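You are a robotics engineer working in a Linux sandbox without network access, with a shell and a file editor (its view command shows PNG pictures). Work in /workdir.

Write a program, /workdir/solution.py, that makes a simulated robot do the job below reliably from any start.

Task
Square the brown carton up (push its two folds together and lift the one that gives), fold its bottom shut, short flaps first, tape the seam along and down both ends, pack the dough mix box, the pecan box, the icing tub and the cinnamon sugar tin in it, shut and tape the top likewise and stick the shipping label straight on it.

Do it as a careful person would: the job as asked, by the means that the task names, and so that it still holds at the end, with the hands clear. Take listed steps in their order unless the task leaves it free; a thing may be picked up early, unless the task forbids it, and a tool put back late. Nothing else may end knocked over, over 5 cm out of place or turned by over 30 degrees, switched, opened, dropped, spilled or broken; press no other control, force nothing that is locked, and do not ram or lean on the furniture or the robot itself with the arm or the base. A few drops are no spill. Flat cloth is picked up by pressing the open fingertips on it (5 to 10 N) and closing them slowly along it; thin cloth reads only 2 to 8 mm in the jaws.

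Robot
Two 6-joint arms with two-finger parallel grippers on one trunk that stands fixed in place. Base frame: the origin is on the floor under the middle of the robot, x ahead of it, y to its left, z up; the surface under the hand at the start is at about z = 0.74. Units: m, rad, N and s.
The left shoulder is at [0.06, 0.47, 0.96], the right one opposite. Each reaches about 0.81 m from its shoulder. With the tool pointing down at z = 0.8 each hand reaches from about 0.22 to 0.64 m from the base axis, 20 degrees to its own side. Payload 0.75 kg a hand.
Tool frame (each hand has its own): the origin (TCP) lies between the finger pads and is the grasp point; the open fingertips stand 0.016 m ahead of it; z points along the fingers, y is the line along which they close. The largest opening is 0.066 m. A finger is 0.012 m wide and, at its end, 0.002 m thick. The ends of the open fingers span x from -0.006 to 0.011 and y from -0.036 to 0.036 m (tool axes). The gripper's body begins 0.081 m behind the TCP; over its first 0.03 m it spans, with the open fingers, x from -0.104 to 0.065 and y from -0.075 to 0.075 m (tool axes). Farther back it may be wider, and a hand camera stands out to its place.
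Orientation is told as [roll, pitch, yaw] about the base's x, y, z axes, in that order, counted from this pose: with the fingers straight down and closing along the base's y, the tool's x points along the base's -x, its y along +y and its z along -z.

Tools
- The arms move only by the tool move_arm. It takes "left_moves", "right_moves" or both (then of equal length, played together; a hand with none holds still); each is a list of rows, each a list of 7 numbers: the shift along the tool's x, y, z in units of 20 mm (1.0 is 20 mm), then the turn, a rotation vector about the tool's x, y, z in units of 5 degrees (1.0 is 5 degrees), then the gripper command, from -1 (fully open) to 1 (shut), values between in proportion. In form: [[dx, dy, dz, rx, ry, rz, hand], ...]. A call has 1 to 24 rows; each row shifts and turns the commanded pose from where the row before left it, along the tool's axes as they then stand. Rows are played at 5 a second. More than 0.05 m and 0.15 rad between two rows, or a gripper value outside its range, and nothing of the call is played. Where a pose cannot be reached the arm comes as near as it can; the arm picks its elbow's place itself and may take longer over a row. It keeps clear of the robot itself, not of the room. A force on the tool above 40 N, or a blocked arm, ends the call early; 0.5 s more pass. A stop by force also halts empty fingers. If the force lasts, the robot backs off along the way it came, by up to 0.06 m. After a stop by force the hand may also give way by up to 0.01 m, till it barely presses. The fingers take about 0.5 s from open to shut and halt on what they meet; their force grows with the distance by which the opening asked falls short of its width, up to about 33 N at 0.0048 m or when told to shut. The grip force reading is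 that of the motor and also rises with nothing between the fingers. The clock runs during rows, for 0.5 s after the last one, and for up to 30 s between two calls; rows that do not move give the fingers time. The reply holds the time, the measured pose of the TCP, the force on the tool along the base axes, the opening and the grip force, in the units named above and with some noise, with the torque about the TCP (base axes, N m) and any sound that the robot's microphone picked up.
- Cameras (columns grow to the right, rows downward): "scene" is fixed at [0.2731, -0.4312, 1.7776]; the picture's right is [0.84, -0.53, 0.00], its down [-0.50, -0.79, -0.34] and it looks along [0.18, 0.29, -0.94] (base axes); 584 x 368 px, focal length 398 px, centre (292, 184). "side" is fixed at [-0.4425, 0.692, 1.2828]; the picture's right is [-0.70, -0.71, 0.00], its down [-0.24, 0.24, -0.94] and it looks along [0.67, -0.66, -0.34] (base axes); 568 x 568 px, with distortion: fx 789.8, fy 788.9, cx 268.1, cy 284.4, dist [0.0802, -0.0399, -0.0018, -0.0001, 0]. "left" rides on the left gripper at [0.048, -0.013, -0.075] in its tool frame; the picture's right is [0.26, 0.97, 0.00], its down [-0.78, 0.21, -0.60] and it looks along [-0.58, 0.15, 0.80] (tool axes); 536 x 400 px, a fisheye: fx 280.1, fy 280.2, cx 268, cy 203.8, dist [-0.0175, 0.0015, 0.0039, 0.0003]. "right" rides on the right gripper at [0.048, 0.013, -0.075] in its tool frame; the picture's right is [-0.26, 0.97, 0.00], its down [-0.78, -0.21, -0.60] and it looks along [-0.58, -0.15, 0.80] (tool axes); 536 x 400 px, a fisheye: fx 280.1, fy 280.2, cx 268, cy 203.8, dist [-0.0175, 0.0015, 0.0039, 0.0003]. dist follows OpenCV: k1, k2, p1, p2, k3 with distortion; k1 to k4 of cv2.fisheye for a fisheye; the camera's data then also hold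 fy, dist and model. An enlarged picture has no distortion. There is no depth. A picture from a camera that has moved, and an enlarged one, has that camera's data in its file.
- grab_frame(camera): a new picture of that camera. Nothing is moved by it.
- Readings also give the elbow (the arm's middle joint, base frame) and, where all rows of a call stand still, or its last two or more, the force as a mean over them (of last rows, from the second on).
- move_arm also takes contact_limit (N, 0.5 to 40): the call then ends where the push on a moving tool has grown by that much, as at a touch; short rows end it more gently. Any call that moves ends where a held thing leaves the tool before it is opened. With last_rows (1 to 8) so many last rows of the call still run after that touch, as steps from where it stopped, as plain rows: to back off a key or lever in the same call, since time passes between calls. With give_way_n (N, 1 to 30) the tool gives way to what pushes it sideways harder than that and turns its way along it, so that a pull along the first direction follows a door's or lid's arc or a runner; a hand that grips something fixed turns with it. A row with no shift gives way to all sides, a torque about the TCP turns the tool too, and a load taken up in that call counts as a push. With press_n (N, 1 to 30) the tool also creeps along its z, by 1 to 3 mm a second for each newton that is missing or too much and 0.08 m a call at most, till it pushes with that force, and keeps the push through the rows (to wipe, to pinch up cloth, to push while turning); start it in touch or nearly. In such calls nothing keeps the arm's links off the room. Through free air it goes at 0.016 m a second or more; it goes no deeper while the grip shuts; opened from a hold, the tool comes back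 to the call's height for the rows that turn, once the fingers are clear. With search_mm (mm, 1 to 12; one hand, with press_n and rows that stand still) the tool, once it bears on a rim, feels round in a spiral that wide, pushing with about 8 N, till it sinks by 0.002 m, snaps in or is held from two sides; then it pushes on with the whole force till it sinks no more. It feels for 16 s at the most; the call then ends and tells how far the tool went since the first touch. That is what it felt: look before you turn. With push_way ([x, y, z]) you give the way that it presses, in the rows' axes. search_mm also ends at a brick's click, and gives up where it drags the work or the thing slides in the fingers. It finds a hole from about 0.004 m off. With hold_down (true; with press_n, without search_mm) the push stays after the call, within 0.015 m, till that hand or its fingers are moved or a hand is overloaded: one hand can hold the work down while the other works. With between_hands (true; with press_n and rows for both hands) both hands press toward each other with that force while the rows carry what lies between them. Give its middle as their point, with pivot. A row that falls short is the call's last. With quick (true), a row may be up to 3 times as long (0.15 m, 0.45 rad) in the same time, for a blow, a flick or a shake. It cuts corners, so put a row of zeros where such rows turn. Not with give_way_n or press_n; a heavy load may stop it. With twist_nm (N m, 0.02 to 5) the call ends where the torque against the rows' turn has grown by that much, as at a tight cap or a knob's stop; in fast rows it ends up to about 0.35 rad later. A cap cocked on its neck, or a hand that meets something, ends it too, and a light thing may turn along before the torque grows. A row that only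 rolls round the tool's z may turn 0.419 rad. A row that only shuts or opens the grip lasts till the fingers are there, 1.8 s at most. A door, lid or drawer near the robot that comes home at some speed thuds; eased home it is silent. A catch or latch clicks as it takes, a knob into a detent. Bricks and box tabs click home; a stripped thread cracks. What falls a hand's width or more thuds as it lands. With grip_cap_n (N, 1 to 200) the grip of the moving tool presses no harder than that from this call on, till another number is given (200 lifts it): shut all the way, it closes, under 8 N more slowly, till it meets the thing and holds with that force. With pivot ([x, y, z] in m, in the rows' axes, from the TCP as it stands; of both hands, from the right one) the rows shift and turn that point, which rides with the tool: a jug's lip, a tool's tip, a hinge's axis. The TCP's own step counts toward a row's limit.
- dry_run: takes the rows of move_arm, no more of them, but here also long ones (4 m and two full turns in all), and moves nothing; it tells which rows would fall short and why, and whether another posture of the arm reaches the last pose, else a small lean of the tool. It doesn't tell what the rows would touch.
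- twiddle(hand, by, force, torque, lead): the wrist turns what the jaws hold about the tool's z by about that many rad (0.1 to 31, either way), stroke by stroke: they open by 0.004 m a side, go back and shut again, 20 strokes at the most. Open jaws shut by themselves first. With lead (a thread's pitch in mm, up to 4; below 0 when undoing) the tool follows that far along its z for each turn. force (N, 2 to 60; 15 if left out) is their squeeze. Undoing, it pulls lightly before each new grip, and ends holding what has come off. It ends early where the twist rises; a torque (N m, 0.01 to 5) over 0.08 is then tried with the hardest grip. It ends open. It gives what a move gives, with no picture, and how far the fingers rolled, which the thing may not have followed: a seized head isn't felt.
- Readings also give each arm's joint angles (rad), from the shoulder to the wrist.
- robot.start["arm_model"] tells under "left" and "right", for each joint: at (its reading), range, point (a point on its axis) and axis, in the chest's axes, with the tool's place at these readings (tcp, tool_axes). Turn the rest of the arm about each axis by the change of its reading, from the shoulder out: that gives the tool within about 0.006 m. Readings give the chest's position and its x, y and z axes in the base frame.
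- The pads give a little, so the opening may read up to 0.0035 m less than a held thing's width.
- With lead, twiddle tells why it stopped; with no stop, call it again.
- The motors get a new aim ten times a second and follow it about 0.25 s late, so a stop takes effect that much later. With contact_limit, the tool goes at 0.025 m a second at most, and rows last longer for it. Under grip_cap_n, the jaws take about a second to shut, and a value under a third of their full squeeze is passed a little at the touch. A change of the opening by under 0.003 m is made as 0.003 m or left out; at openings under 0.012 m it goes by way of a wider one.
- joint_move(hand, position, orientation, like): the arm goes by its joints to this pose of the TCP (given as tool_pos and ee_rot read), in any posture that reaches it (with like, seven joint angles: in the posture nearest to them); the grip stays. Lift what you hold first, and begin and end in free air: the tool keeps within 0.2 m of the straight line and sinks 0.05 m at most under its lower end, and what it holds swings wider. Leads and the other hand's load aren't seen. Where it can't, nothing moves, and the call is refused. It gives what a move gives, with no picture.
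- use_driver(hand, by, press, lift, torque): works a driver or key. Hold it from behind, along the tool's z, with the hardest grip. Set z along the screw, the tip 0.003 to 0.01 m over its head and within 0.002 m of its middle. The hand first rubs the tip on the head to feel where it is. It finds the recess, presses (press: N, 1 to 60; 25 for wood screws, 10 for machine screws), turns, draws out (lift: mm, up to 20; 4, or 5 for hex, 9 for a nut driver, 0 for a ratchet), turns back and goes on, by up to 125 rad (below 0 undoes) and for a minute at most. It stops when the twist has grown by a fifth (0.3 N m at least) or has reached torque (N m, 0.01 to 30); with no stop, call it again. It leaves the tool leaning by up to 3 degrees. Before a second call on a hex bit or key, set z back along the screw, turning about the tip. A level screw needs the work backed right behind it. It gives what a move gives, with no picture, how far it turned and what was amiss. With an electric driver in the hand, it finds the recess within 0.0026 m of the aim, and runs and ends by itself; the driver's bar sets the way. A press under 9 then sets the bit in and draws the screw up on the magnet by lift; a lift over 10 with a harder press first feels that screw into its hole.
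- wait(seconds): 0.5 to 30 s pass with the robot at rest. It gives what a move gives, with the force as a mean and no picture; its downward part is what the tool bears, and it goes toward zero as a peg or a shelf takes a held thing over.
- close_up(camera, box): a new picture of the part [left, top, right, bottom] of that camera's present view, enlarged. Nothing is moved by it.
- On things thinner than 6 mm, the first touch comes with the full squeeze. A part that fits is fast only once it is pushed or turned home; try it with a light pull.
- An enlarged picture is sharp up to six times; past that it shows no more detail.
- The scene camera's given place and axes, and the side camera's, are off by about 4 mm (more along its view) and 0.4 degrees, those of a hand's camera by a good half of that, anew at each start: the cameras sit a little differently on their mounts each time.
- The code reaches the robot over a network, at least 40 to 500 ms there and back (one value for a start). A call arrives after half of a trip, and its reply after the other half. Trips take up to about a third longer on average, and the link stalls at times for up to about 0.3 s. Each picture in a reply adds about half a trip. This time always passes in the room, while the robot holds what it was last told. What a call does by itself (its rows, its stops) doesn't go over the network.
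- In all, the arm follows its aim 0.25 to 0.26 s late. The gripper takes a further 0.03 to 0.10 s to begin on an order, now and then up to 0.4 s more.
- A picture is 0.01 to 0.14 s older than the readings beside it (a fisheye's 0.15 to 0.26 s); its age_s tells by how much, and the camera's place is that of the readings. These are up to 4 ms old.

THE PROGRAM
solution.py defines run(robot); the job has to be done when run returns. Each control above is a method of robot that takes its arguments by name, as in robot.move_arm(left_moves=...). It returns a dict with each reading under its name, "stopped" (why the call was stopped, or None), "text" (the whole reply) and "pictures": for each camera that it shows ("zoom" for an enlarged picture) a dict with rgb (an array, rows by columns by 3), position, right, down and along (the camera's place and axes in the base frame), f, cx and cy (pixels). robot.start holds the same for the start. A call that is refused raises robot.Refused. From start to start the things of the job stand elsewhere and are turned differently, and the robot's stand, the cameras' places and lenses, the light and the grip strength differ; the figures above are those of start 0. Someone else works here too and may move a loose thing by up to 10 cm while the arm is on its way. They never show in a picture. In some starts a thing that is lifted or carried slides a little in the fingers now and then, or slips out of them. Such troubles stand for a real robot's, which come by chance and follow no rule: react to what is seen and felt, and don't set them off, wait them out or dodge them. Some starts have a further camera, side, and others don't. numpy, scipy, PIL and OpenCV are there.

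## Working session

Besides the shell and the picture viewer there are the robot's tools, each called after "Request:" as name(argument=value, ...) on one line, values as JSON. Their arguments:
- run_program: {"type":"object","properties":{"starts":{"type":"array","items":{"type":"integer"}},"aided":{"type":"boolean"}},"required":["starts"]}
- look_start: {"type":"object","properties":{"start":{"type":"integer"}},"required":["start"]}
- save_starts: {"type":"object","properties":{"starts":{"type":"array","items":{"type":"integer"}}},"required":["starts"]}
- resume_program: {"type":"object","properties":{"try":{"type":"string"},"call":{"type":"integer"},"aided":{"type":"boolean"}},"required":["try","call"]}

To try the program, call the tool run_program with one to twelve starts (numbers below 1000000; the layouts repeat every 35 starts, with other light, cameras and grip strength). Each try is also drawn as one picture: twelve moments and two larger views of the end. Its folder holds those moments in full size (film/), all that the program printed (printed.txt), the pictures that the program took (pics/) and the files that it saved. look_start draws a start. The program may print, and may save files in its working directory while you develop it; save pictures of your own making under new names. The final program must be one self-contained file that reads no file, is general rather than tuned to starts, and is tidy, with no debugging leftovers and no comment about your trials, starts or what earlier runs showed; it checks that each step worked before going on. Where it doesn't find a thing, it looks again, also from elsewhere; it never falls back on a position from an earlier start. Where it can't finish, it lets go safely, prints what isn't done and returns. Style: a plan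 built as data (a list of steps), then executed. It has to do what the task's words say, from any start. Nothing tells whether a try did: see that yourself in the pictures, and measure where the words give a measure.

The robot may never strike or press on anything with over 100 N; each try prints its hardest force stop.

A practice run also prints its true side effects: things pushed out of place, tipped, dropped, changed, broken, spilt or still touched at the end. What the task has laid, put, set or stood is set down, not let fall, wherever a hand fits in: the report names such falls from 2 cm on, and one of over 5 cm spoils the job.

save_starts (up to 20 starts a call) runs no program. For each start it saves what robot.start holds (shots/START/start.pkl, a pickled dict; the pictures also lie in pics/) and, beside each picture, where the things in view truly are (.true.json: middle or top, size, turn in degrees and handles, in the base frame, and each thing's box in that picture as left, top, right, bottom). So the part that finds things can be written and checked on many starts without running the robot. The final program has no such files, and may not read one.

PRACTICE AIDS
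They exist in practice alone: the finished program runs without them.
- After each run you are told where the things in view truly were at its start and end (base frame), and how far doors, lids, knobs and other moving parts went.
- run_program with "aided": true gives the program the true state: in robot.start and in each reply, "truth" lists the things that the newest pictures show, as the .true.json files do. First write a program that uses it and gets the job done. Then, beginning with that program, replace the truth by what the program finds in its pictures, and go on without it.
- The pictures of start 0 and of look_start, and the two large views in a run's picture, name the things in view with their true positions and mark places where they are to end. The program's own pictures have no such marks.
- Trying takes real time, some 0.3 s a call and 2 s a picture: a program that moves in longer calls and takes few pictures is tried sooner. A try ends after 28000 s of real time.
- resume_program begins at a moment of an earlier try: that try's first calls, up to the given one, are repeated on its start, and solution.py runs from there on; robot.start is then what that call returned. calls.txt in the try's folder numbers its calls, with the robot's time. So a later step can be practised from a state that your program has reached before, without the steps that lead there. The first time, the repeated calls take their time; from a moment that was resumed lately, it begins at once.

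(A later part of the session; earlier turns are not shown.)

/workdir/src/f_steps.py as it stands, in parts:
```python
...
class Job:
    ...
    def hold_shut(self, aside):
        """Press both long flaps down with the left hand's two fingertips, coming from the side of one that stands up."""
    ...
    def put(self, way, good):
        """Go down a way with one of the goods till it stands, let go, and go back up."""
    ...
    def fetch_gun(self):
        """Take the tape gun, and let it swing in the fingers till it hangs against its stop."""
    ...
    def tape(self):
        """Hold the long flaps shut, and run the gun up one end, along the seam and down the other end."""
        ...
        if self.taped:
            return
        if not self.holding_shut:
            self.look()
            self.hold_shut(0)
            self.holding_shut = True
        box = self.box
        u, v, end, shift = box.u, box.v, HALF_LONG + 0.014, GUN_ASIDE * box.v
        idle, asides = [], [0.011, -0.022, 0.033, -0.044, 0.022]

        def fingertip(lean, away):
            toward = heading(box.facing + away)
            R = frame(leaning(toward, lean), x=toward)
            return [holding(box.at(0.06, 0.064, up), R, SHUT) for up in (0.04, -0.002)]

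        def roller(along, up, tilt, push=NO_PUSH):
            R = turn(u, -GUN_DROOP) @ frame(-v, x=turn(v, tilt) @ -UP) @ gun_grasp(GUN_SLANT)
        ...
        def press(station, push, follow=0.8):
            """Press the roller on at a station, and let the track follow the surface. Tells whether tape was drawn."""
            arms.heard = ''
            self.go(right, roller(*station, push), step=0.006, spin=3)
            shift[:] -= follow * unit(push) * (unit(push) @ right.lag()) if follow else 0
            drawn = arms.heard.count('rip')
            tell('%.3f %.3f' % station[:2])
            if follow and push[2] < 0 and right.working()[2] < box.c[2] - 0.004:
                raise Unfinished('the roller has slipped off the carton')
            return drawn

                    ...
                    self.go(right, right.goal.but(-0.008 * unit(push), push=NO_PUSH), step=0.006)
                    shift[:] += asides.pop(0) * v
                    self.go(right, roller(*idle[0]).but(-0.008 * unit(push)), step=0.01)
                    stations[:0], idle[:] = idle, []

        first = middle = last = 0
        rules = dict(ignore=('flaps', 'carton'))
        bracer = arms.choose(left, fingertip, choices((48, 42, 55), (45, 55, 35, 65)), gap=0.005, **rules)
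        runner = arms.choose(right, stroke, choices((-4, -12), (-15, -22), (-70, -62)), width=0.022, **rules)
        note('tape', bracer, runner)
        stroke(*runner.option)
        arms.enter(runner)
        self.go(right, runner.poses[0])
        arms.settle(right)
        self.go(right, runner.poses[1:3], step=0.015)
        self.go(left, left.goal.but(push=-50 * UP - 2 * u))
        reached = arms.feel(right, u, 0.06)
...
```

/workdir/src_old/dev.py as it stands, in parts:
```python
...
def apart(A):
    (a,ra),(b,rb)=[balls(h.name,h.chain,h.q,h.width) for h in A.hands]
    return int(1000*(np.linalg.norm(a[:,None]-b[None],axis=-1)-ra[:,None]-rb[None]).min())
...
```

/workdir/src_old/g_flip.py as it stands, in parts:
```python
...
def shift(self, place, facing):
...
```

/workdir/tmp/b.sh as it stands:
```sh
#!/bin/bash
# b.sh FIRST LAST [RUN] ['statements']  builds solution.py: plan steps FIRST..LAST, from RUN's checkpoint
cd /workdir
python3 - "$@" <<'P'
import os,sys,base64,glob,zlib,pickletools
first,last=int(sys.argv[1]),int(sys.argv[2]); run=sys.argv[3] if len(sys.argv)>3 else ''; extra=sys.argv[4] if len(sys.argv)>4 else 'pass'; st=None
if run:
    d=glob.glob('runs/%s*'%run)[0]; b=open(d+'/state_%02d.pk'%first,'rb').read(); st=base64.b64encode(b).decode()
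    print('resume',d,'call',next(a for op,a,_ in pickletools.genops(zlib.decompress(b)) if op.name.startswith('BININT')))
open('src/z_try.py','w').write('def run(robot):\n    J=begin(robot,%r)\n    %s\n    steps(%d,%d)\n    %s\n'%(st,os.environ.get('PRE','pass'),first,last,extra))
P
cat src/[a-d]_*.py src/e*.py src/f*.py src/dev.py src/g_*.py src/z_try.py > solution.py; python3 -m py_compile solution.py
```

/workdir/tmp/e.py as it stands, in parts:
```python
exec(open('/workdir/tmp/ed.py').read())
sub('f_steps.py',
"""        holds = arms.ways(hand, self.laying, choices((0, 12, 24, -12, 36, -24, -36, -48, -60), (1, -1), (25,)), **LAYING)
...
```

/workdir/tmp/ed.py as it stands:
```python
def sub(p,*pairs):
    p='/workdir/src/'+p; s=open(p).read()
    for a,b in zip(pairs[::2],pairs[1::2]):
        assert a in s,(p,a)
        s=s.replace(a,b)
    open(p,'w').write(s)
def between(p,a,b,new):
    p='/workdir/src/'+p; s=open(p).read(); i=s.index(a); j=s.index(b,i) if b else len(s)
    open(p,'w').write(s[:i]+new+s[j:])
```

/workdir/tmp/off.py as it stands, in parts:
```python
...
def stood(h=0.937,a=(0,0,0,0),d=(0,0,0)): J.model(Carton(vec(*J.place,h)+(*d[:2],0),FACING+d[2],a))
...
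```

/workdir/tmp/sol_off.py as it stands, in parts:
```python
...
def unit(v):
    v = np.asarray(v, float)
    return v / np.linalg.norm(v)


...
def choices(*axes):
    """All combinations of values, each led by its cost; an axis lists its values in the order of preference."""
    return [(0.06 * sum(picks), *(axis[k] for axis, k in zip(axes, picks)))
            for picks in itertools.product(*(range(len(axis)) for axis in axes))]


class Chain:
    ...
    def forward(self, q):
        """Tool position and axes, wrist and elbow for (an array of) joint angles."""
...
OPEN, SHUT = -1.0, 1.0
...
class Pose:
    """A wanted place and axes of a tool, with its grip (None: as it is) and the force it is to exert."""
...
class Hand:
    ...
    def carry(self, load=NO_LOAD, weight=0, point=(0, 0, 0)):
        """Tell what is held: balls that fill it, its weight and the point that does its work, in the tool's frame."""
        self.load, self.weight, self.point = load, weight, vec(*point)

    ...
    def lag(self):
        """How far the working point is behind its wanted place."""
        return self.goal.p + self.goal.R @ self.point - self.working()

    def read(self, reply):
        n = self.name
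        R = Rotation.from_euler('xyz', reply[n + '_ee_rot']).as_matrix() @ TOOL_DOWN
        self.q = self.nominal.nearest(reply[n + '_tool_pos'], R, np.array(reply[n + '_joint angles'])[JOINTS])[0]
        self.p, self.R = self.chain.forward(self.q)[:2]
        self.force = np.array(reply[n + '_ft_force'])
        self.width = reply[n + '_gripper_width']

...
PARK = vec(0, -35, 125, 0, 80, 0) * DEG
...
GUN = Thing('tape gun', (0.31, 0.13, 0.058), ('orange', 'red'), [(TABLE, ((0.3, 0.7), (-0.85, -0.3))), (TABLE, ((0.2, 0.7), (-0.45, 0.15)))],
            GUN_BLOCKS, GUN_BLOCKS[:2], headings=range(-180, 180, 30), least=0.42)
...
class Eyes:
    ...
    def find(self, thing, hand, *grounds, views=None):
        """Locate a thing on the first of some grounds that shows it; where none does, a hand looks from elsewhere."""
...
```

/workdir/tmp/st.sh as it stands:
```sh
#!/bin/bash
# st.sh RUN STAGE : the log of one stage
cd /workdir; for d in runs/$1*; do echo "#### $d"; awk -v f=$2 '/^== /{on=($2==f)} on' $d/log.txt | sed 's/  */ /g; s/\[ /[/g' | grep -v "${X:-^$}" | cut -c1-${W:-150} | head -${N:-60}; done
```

```bash
cd /workdir; python3 - <<'P'
exec(open('/workdir/tmp/ed.py').read())
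sub('f_steps.py','''            """Press the roller on at a station, and let the track follow the surface. Tells whether tape was drawn."""''',
'''            """Press the roller on at a station and tell whether tape was drawn.

            The track follows the surface, but draws back when the gun begins to prise the fingers apart.
            """''',
"""            shift[:] -= follow * unit(push) * (unit(push) @ right.lag()) if follow else 0
""","""            prised = right.width - snug - 0.0012
            shift[:] -= follow * unit(push) * (4 * prised if prised > 0 else unit(push) @ right.lag())
""","idle, asides = [], [0.011, -0.022, 0.033, -0.044, 0.022]","idle, asides, snug = [], [0.011, -0.022, 0.033, -0.044, 0.022], right.width",
"choices((-4, -12), (-15, -22), (-70, -62))","choices((4, -4, -12), (-15, -22), (-70, -62))")
P
tmp/b.sh 0 21; cp solution.py tmp/sol_off.py; cat > tmp/tp.txt <<'E'
rng=np.random.default_rng(s)
for h in (0.937,0.853):
  for rep in range(4):
    d=(rng.uniform(-0.01,0.03),rng.uniform(-0.015,0.015),rng.uniform(-4,8)); J.holding_shut=J.taped=False; J.gun_place=None
    for k in J.arms.hands: k.carry(); put(k,Pose(*k.chain.forward(PARK)[:2],OPEN),PARK)
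    E.find(GUN); stood(h,(90,90,90,90),d); J.seen=True; n=len(OUT); J.hold_shut(0); J.holding_shut=True; J.fetch_gun(); J.tape(); OUT[n:]=[o.split('),',1)[-1].split(',(')[-1] for o in OUT[n:] if o[:4]=='tape']
E
S='[30,27,0,10]' SOL=sol_off.py python3 tmp/off.py "$(cat tmp/tp.txt)"; tmp/b.sh 18 18 131
```

```text
30 4,-15,-62)1.9 -12,-15,-70)1.8 -4,-15,-70)1.9 -12,-15,-70)1.8 4,-15,-62)1.9 -4,-15,-62)1.3 4,-15,-62)1.9 gun (0,0,15)2.0 UNF the right hand has no free way within its reach |7 tape:1915 press:1857 go:1214 2s
27 4,-15,-70)1.9 -4,-15,-70)1.9 4,-15,-70)1.9 4,-15,-70)1.9 4,-15,-62)1.8 4,-15,-62)1.4 gun (14,0,15)1.8 UNF the right hand has no free way within its reach |7 tape:1915 press:1857 go:1214 2s
0 4,-15,-62)1.9 4,-15,-70)2.0 4,-15,-70)2.0 4,-15,-62)1.3 gun (0,0,15)2.0 UNF the right hand has no free way within its reach |22 tape:1915 press:1857 go:1214 1s
10 4,-15,-70)2.0 4,-15,-62)1.9 4,-15,-70)2.0 4,-15,-70)2.0 gun (0,0,15)2.0 UNF the right hand has no free way within its reach |22 tape:1915 press:1857 go:1214 2s
resume runs/131_start135 call 866
```

```bash
cd /workdir; ls; wc -l src/*.py; cat tmp/b.sh
```

```text
__pycache__
pics
runs
shots
solution.py
src
src_old
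start0
tmp
   181 src/a_geom.py
   195 src/b_arms.py
   182 src/c_room.py
   101 src/d_carton.py
   177 src/dev.py
   121 src/e1_lens.py
   125 src/e2_fit.py
   206 src/e3_eyes.py
   951 src/f_steps.py
    19 src/g_plan.py
    12 src/h_run.py
     5 src/z_try.py
  2275 total
#!/bin/bash
# b.sh FIRST LAST [RUN] ['statements']  builds solution.py: plan steps FIRST..LAST, from RUN's checkpoint
cd /workdir
python3 - "$@" <<'P'
import os,sys,base64,glob,zlib,pickletools
first,last=int(sys.argv[1]),int(sys.argv[2]); run=sys.argv[3] if len(sys.argv)>3 else ''; extra=sys.argv[4] if len(sys.argv)>4 else 'pass'; st=None
if run:
    d=glob.glob('runs/%s*'%run)[0]; b=open(d+'/state_%02d.pk'%first,'rb').read(); st=base64.b64encode(b).decode()
    print('resume',d,'call',next(a for op,a,_ in pickletools.genops(zlib.decompress(b)) if op.name.startswith('BININT')))
open('src/z_try.py','w').write('def run(robot):\n    J=begin(robot,%r)\n    %s\n    steps(%d,%d)\n    %s\n'%(st,os.environ.get('PRE','pass'),first,last,extra))
P
cat src/[a-d]_*.py src/e*.py src/f*.py src/dev.py src/g_*.py src/z_try.py > solution.py; python3 -m py_compile solution.py
```

Request:
resume_program(try="runs/131_start135", call=866, aided=true)

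```text
start 135: the program ran to its end; ended at 1468 s after 213 calls; force stops 0; side effects: none; picture: runs/132_start135/film.png
truly, at the start (base frame, m): brown carton middle [0.507, -0.198, 0.742], turned -72.0 degrees; dough mix box middle [0.53, 0.149, 0.779], turned -88.0 degrees; brown carton inside top [0.46, -0.214, 0.828], turned -72.0 degrees; pecan box middle [0.436, 0.056, 0.771], turned -88.0 degrees; icing tub middle [0.441, 0.176, 0.774], turned -91.0 degrees; cinnamon sugar tin middle [0.528, 0.034, 0.78], turned -91.0 degrees; shipping label middle [0.645, 0.08, 0.815], turned -95.0 degrees; brown carton left bottom flap middle [0.406, -0.194, 0.749], turned to 0.0 degrees (shut 90.0, open 0.0); brown carton front bottom flap middle [0.413, -0.229, 0.742], turned to 0.0 degrees (shut 90.0, open 0.0); packing board middle [0.483, 0.107, 0.742], turned -91.0 degrees; brown carton left wall middle [0.496, -0.165, 0.749], turned to 2.0 degrees (shut 90.0, open 0.0); brown carton back bottom flap middle [0.466, -0.39, 0.752], turned to 0.0 degrees (shut 90.0, open 0.0); brown carton left top flap middle [0.586, -0.135, 0.749], turned to 0.0 degrees (shut 90.0, open 0.0); brown carton right bottom flap middle [0.481, -0.422, 0.745], turned to -0.0 degrees (shut 90.0, open 0.0); brown carton back wall middle [0.56, -0.359, 0.752], turned to 178.0 degrees (shut 90.0, open 0.0); brown carton front top flap middle [0.601, -0.167, 0.742], turned to 0.0 degrees (shut 90.0, open 0.0)
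truly, at the end (base frame, m): brown carton middle [0.503, -0.122, 0.797], turned -42.0 degrees; shipping label middle [0.645, 0.08, 0.815], turned -95.0 degrees; brown carton left top flap middle [0.384, -0.134, 0.849], turned to 90.0 degrees (shut 90.0, open 0.0); brown carton left wall middle [0.353, -0.104, 0.797], turned to 91.4 degrees (shut 90.0, open 0.0); brown carton back top flap middle [0.413, -0.216, 0.853], turned to 89.9 degrees (shut 90.0, open 0.0); brown carton back wall middle [0.385, -0.249, 0.797], turned to 88.6 degrees (shut 90.0, open 0.0); brown carton front top flap middle [0.475, -0.154, 0.853], turned to 90.3 degrees (shut 90.0, open 0.0); brown carton right top flap middle [0.504, -0.237, 0.849], turned to 90.0 degrees (shut 90.0, open 0.0); packing board middle [0.483, 0.107, 0.742], turned -91.0 degrees; brown carton back bottom flap middle [0.413, -0.216, 0.742], turned to 90.0 degrees (shut 90.0, open 0.0); brown carton right wall middle [0.535, -0.266, 0.797], turned to 91.4 degrees (shut 90.0, open 0.0)
truly, parts that move: brown carton left bottom flap turns from 90 (shut) to 0 (open) degrees: 0 at the start, 0 to 89.8 on the way, 89.8 at the end; brown carton front bottom flap turns from 90 (shut) to 0 (open) degrees: 0 at the start, 0 to 90.1 on the way, 90 at the end; brown carton left wall turns from 90 (shut) to 0 (open) degrees: 2 at the start, 2 to 92.1 on the way, 91.4 at the end; brown carton back bottom flap turns from 90 (shut) to 0 (open) degrees: 0 at the start, 0 to 90.1 on the way, 90 at the end; brown carton left top flap turns from 90 (shut) to 0 (open) degrees: 0 at the start, 0 to 107.7 on the way, 90 at the end; brown carton right bottom flap turns from 90 (shut) to 0 (open) degrees: -0 at the start, -0 to 89.7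 on the way, 89.7 at the end; brown carton back wall turns from 90 (shut) to 0 (open) degrees: 178 at the start, 87.9 to 178 on the way, 88.6 at the end; brown carton front top flap turns from 90 (shut) to 0 (open) degrees: 0 at the start, -49.9 to 90.3 on the way, 90.3 at the end
954 the roller has slipped off the carton
```

```bash
cd /workdir; tmp/st.sh 132 18 | cut -c1-220 | head -120; grep -n "def " src/f_steps.py
```

```text
#### runs/132_start135
== 18 tape the top #866
 Carton [0.445 -0.176 51.28 90. 90. 90. 90. ] [0.75 0.01 0.02] | BOX504,-122,797/y-42/t90 lw91
gun r (0,0,15) m2.00
gun #888 |l e[0 -4 15] F[0 2 16] w65.5 |r e[-1 -2 -8] F[11 -7 -4] w21.8 BOX504,-122,797/y-42/t90 Ft90 GUN-290,-408,212/t4 Kb90 Kt90 cin28,-64,-69/0 do
tape l (48,45) m1.96 | r (4,-15,-70) m1.94
-0.136 -0.038 #905 vuz[16 -119 -40] lag[-9 -18 2] w22.9 GUN-11,-188,92/t86
-0.136 -0.038 #906 vuz[13 -117 -42] lag[-6 -5 4] w23.1 *rip GUN-14,-184,92/t87
-0.136 -0.038 #907 vuz[13 -117 -42] lag[-6 -5 4] w23.1 
-0.136 -0.038 #908 vuz[13 -117 -42] lag[-6 -6 4] w23.1 ici-38,53,-75/0 pec37,44,-78/0
-0.136 -0.029 #909 vuz[11 -115 -35] lag[-4 -8 6] w23.3 GUN-15,-183,99/t86
-0.136 -0.020 #910 vuz[11 -115 -27] lag[-4 -9 7] w23.3 GUN-14,-183,106/t86
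-0.136 -0.010 #911 vuz[12 -114 -17] lag[-5 -11 7] w23.3 *rip GUN-13,-183,117/t86
-0.136 0.000 #912 vuz[12 -114 -7] lag[-5 -12 7] w23.3 GUN-12,-183,127/t86
-0.132 0.018 #913 vuz[8 -115 11] lag[-1 -8 7] w23.3 *rip GUN-17,-185,144/t85
-0.132 0.018 #914 vuz[9 -114 16] lag[-2 -9 6] w23.1 GUN-18,-184,149/t86
-0.132 0.018 #915 vuz[10 -114 20] lag[-3 -10 6] w22.9 GUN-17,-184,151/t86
-0.132 0.018 #916 vuz[12 -104 26] lag[-5 -20 4] w21.8 GUN-15,-172,154/t86
-0.132 0.018 #917 vuz[12 -103 31] lag[-5 -21 3] w21.8 GUN-14,-171,159/t86
-0.118 0.019 #918 vuz[7 -105 33] lag[0 -4 6] w21.8 GUN-20,-171,163/t86
-0.118 0.014 #919 vuz[1 -108 23] lag[6 -1 11] w21.8 GUN-25,-164,156/t85
-0.118 0.014 #920 vuz[3 -110 23] lag[4 1 2] w21.8 
-0.104 0.014 #921 vuz[1 -104 23] lag[6 9 1] w21.8 GUN-27,-150,159/t85
-0.090 0.014 #922 vuz[3 -89 23] lag[4 9 0] w21.8 GUN-26,-129,161/t86
-0.076 0.014 #923 vuz[4 -74 23] lag[3 7 0] w21.8 GUN-25,-107,163/t86
-0.118 0.014 #926 vuz[18 -114 22] lag[0 5 1] w22.1 *rip GUN-13,-168,154/t85
-0.104 0.014 #927 vuz[14 -103 22] lag[4 8 0] w22.1 *rip GUN-16,-148,157/t85
-0.090 0.014 #928 vuz[13 -88 22] lag[5 8 0] w21.8 GUN-16,-128,160/t85
-0.076 0.014 #929 vuz[14 -74 22] lag[4 7 0] w21.8 GUN-15,-107,162/t85
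-0.062 0.014 #930 vuz[14 -61 22] lag[4 8 0] w21.8 GUN-14,-87,164/t85
-0.104 0.014 #933 vuz[-5 -96 22] lag[1 2 0] w21.8 GUN-35,-145,158/t84
-0.090 0.014 #934 vuz[-8 -87 22] lag[4 7 0] w21.8 BOX503,-122,797/y-42/t90 GUN-38,-127,160/t84
-0.076 0.014 #935 vuz[-8 -73 21] lag[4 7 0] w21.8 GUN-37,-107,163/t83
-0.062 0.014 #936 vuz[-9 -58 21] lag[5 5 0] w21.8 GUN-39,-85,164/t83
-0.104 0.014 #939 vuz[30 -97 21] lag[-1 2 1] w21.8 GUN-3,-146,157/t82
-0.090 0.014 #940 vuz[24 -89 21] lag[5 8 0] w21.8 GUN-7,-129,160/t82
-0.076 0.014 #941 vuz[24 -72 20] lag[5 6 0] w21.8 GUN-7,-107,162/t81
-0.062 0.014 #942 vuz[25 -59 20] lag[4 7 0] w21.8 GUN-7,-86,164/t80
-0.104 0.014 #945 vuz[-14 -98 19] lag[-1 4 1] w21.8 GUN-50,-146,157/t79
-0.090 0.014 #946 vuz[-20 -87 19] lag[5 6 1] w21.8 GUN-53,-127,160/t78
-0.076 0.014 #947 vuz[-19 -72 17] lag[4 5 1] w21.8 GUN-53,-105,161/t76
-0.062 0.014 #948 vuz[-19 -57 16] lag[4 5 2] w21.8 GUN-53,-83,162/t74
-0.104 0.014 #951 vuz[1 -95 8] lag[6 0 9] w21.8 GUN-37,-144,150/t66 cin28,-63,-69/0
-0.090 0.014 #952 vuz[-2 -88 1] lag[9 7 9] w21.8 *snap GUN-42,-127,149/t61
-0.076 0.014 #953 vuz[-2 -82 -1] lag[9 15 3] w21.8 GUN-42,-110,151/t61
-0.062 0.014 #954 vuz[-1 -68 -4] lag[8 16 4] w22.5 GUN-40,-92,151/t60
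UNF #954 the roller has slipped off the carton @ tape:1907 lay:1870 press:1863
failed #955 |l e[4 -4 15] F[-1 2 26] w65.5 |r e[4 -8 -4] F[15 4 4] w22.5 
 Carton [0.446 -0.178 49.28 90. 90. 90. 90. ] [0.74 0.02 0. ] | BOX503,-122,797/y-42/t90 lw91
tape l (48,45) m1.96 | r (4,-15,-70) m1.98
-0.136 -0.038 #978 vuz[14 -116 -38] lag[-7 -18 0] w22.9 GUN-12,-185,94/t86 cin31,-60,-69/0 dou-52,-49,-70/0 ici-39,54,-75/0 pec37,48,-78/0
-0.136 -0.038 #979 vuz[13 -114 -40] lag[-6 -6 2] w23.1 *rip GUN-14,-181,93/t87
-0.136 -0.038 #980 vuz[13 -114 -40] lag[-6 -6 2] w23.1 
-0.136 -0.038 #981 vuz[13 -114 -40] lag[-6 -6 2] w23.1 
-0.136 -0.029 #982 vuz[11 -112 -33] lag[-4 -9 4] w23.3 GUN-15,-180,100/t86
-0.136 -0.020 #983 vuz[11 -112 -25] lag[-4 -10 5] w23.3 GUN-14,-181,108/t86
-0.136 -0.010 #984 vuz[11 -111 -16] lag[-4 -11 6] w23.3 GUN-14,-181,117/t86
-0.136 0.000 #985 vuz[12 -112 -5] lag[-5 -12 5] w23.3 GUN-13,-181,127/t86
-0.136 -0.029 #988 vuz[25 -113 -33] lag[-7 -12 4] w23.1 GUN-2,-182,97/t86
-0.136 -0.020 #989 vuz[22 -113 -26] lag[-4 -12 6] w23.1 GUN-3,-181,104/t86
-0.136 -0.010 #990 vuz[22 -113 -16] lag[-4 -13 6] w23.1 *rip GUN-3,-181,114/t86
19:def unfolding(angle):
23:def shifted(sleeve, shifts, angle):
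28:def outer_tip(hand):
33:def tip(hand):
37:def pad(hand, sleeve, point, lean, force=0, down=0, yaw=0):
43:def gun_grasp(slant):
48:def label_grasp(skew, side, pitch):
56:    def __init__(self, robot):
65:    def carry_out(self, steps):
79:    def free_hands(self):
82:    def withdraw(self):
96:    def move(self, *arguments, **options):
102:    def go(self, hand, way, **options):
105:    def model(self, box, angles=()):
112:    def look(self, *hands):
119:    def approach(self, plan):
130:    def survey(self):
136:    def on_fold(self, sleeve, across, angle, lean=20, force=0, down=0):
142:    def firmest(self, sleeve, across):
146:    def backstop(self, across, sleeve, shifts, first, yaw):
148:        def pose(sleeve, angle, up=0, force=0):
160:    def lifter(self, across, sleeve, shifts, first):
162:        def pose(force=0):
171:    def openings(self, sleeve):
188:    def flank(self, hand, track, across, lean, yaw):
190:        def pose(sleeve, out=0, up=0, force=0):
197:    def slidings(self):
217:    def feel_table(self, ways, hands):
230:    def line_up(self):
245:    def unfold(self):
247:        def plan():
273:    def overbend(self):
277:        def pose(angle, down=0, force=0):
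291:    def stand_up(self):
298:        def path(skew, side, aside, first, last):
299:            def pose(point, pitch, swung, grip):
335:    def look_for(self, goal):
342:    def clamping(self, track, squeeze, options):
344:        def fingertip(end):
345:            def path(lean, away, roll):
349:                def pose(middle, axes, out, push=0):
360:    def clamp(self, plan, goal):
372:    def sliding(self, box, goal, leans):
377:    def tipping(self, box):
380:        def stop(angle):
389:    def clearance(self, blocks):
395:    def swivel(self):
402:    def straighten(self, slack):
410:    def tip_over(self):
415:    def fold_short(self):
419:        def two_tips(lean):
426:        def one_pad(lean, tilt):
435:        def plan():
450:    def fold_long(self):
456:        def pinch(lean, side):
457:            def pose(angle, back, grip):
466:        def finger(lean, away):
467:            def pose(angle, along=0.07, off=0.003):
507:    def hold_shut(self, aside):
511:        def straddle(lean, along):
522:    def splay(self):
526:        def one_tip(lean, away, side):
527:            def pose(angle, off=-0.004, force=0):
536:        def pinch(side, lean):
537:            def pose(angle, back, grip):
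546:        def plan():
565:    def reach_for(self, hand, thing, plan):
579:    def check_grip(self, hand, thing, width):
583:    def pick(self, hand, good, leans):
589:        def grasp(lean):
592:        def plan(foot, facing):
593:            def path(lean, yaw):
616:    def put(self, way, good):
629:    def set_aside(self, hand):
633:        def path(yaw):
642:    def relay(self, good):
648:    def pack(self, good):
655:        def path(tilt):
656:            def pose(part, height):
663:        def plan():
670:    def take_gun(self):
672:        def plan(foot, facing):
673:            def path(skew, roll, slant):
695:    def fetch_gun(self):
707:    def tape(self):
720:        def fingertip(lean, away):
725:        def roller(along, up, tilt, push=NO_PUSH):
729:        def on_top(along):
732:        def stroke(*tilts):
740:        def press(station, push, follow=0.8):
755:        def lay(stations, push, enough=np.inf):
820:    def return_gun(self):
822:        def back():
844:    def check_tape(self):
849:    def fetch_label(self):
853:        def plan(foot, facing):
854:            def path(skew, side, pitch):
881:    def laying(self, skew, side, pitch, turned=0, shift=0):
888:    def lay_label(self):
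915:    def smooth_label(self):
919:        def path(lean, side):
940:    def let_go(self):
```

```bash
cd /workdir; sed -n 1,135p src/f_steps.py
```

```text
# The angle opened, the left hand's lean, the part of the carton's shift that is done, the push and the right hand's press.
UNFOLDING = np.array([(14, 24, 0, 21, -1), (24, 34, 0.2, 17, -1), (36, 45, 0.6, 13, -1), (48, 55, 0.9, 10, -1),
                      (60, 55, 1, 8, 2), (75, 55, 1, 5, 6), (90, 55, 1, 5, 13), (104, 55, 1, 5, 20)])
ATTEMPTS = 5
GAPING, FACING = 9, 48
GUN_WEIGHT, GUN_DROOP, GUN_ASIDE = 4, 4, 0.007
PADS = vec(0.004, 0, 0.009)
GUN_GRIP, GUN_ROLLER, GUN_SLANT = vec(-0.040, -0.017, -0.002), vec(0.142, -0.051, 0), 60
LABEL_GRIP, LABEL_ACROSS = vec(-0.069, 0, 0.077), -0.041
LABEL_PITCHES, LABEL_DROOP = (25, 30, 35, 40, 45), 11
BESIDE = dict(ignore=('carton', 'table'), gap=0.01)
LAYING = dict(ignore=('flaps',), touch=('carton',), gap=0.005)
GUN_BALLS = np.array([(11, 8, 0, 29), (62, 8, 0, 29), (36, 34, 0, 29), (36, -18, 0, 29), (100, -28, 0, 26),
                      (136, -43, 0, 24), (-90, -17, 0, 17), (-138, -17, 0, 17)]) / 1000


def unfolding(angle):
    return [np.interp(angle, UNFOLDING[:, 0], column) for column in UNFOLDING.T[1:]]


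def shifted(sleeve, shifts, angle):
    """Where the carton is at an angle, if it is shifted to the right once while it is low and once while it is high."""
    return sleeve.slid(-(unfolding(angle)[1] * shifts[0] + np.interp(angle, (55, 95), (0, shifts[1]))) * sleeve.u)


def outer_tip(hand):
    """The fingertip of an open hand that is the farther from the other hand, in the tool's frame."""
    return TIP + vec(0, hand.side * 0.033, 0)


def tip(hand):
    return hand.p + hand.R @ outer_tip(hand)


def pad(hand, sleeve, point, lean, force=0, down=0, yaw=0):
    """The pose in which an open hand's outer fingertip is at a point beside the lying carton, and pushes toward it."""
    R = turn(UP, yaw) @ frame(leaning(hand.side * sleeve.u, lean), y=sleeve.u)
    return holding(point, R, OPEN, -hand.side * force * sleeve.u - down * UP, outer_tip(hand))


def gun_grasp(slant):
    """The tool's axes in the tape gun's, for fingers that slant toward the roller."""
    return frame(vec(np.sin(slant * DEG), 0, -np.cos(slant * DEG)), x=vec(1, 0, 0))


def label_grasp(skew, side, pitch):
    """The tool's axes in a level frame whose x runs along the label, away from its held end."""
    return turn(vec(0, 1, 0), pitch) @ frame(heading(skew), y=side * UP)


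class Job:
    """The steps of the job."""

    def __init__(self, robot):
        self.arms = Mover(robot)
        self.left, self.right = self.arms.hands
        self.eyes = Eyes(self.arms)
        self.room, self.park = self.arms.room, self.eyes.park
        self.attempt, self.place, self.floor, self.across = 0, None, {}, 0
        self.box, self.expected, self.seen, self.holding_shut = None, [], False, False
        self.held, self.gun_place, self.taped, self.label_hold = {}, None, False, None

    def carry_out(self, steps):
        """Do the steps of one stage; after a mishap, draw back and begin the stage anew. Returns the last mishap, if all fails."""
        for self.attempt in range(ATTEMPTS):
            try:
                if self.attempt:
                    self.withdraw()
                for action, *arguments in steps:
                    action(self, *arguments)
                return None
            except (Unfinished, self.arms.robot.Refused) as error:
                mishap = error
                failed(error)
        return mishap

    def free_hands(self):
        return [self.right] if self.holding_shut else self.arms.hands

    def withdraw(self):
        """Stop pushing, let go of the carton, and draw the hands back and up, except one that keeps the flaps shut."""
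        arms, self.seen = self.arms, False
        arms.play({hand: [Pose(hand.p, hand.R, hand.goal.grip)] * 2 for hand in self.free_hands()})
        for hand in self.free_hands():
            if hand.weight and hand.width < 0.012:
                hand.carry()
            if hand.p[2] > 1.08:
                continue
            if not len(hand.load) and hand.goal.grip > jaw(0.02):
                arms.grip(hand, jaw(hand.width + 0.018), grip_cap_n=200)
            ends = [hand.goal.but(0.09 * unit(UP - back * hand.R[:, 2])) for back in ((0, 1) if hand.weight else (1, 3, 0))]
            arms.go(hand, max(ends, key=lambda end: min(0.1, hand.chain.nearest(end.p, end.R, hand.q)[1])), step=0.01)

    def move(self, *arguments, **options):
        self.seen = False
        stopped = self.arms.move(*arguments, **options)
        if stopped:
            raise Unfinished('a move was stopped: ' + stopped)

    def go(self, hand, way, **options):
        self.move(**{hand.name: way}, **options)

    def model(self, box, angles=()):
        """Put the carton into the room, with what is known of its flaps."""
        if angles:
            box.angles.update(angles)
        self.box, self.room['carton'], self.room['flaps'] = box, box.walls(), box.flaps()
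        return box

    def look(self, *hands):
        """See how the carton lies or stands, unless nothing has been done since the last look."""
        if not self.seen:
            self.model(self.eyes.carton(hands or self.free_hands(), self.box, *self.expected))
            self.seen, self.expected = True, []
        return self.box

    def approach(self, plan):
        """Take up the first poses of the planned ways; plan anew till a look from there finds the carton unmoved."""
        for last in (False, False, True):
            self.look()
            ways = plan()
            note('approach', *ways)
            self.arms.enter(*ways)
            if last or not ways or self.eyes.carton((), self.box).near(self.box):
                return ways
            self.seen = False

    def survey(self):
        self.eyes.survey()
        foot, facing = self.eyes.places[FLAT.name]
        self.box = Sleeve(foot + 0.085 * heading(facing + 90), facing, 2)
        self.place = np.clip(self.eyes.edge + 0.1, 0.39, 0.45), -0.184
```

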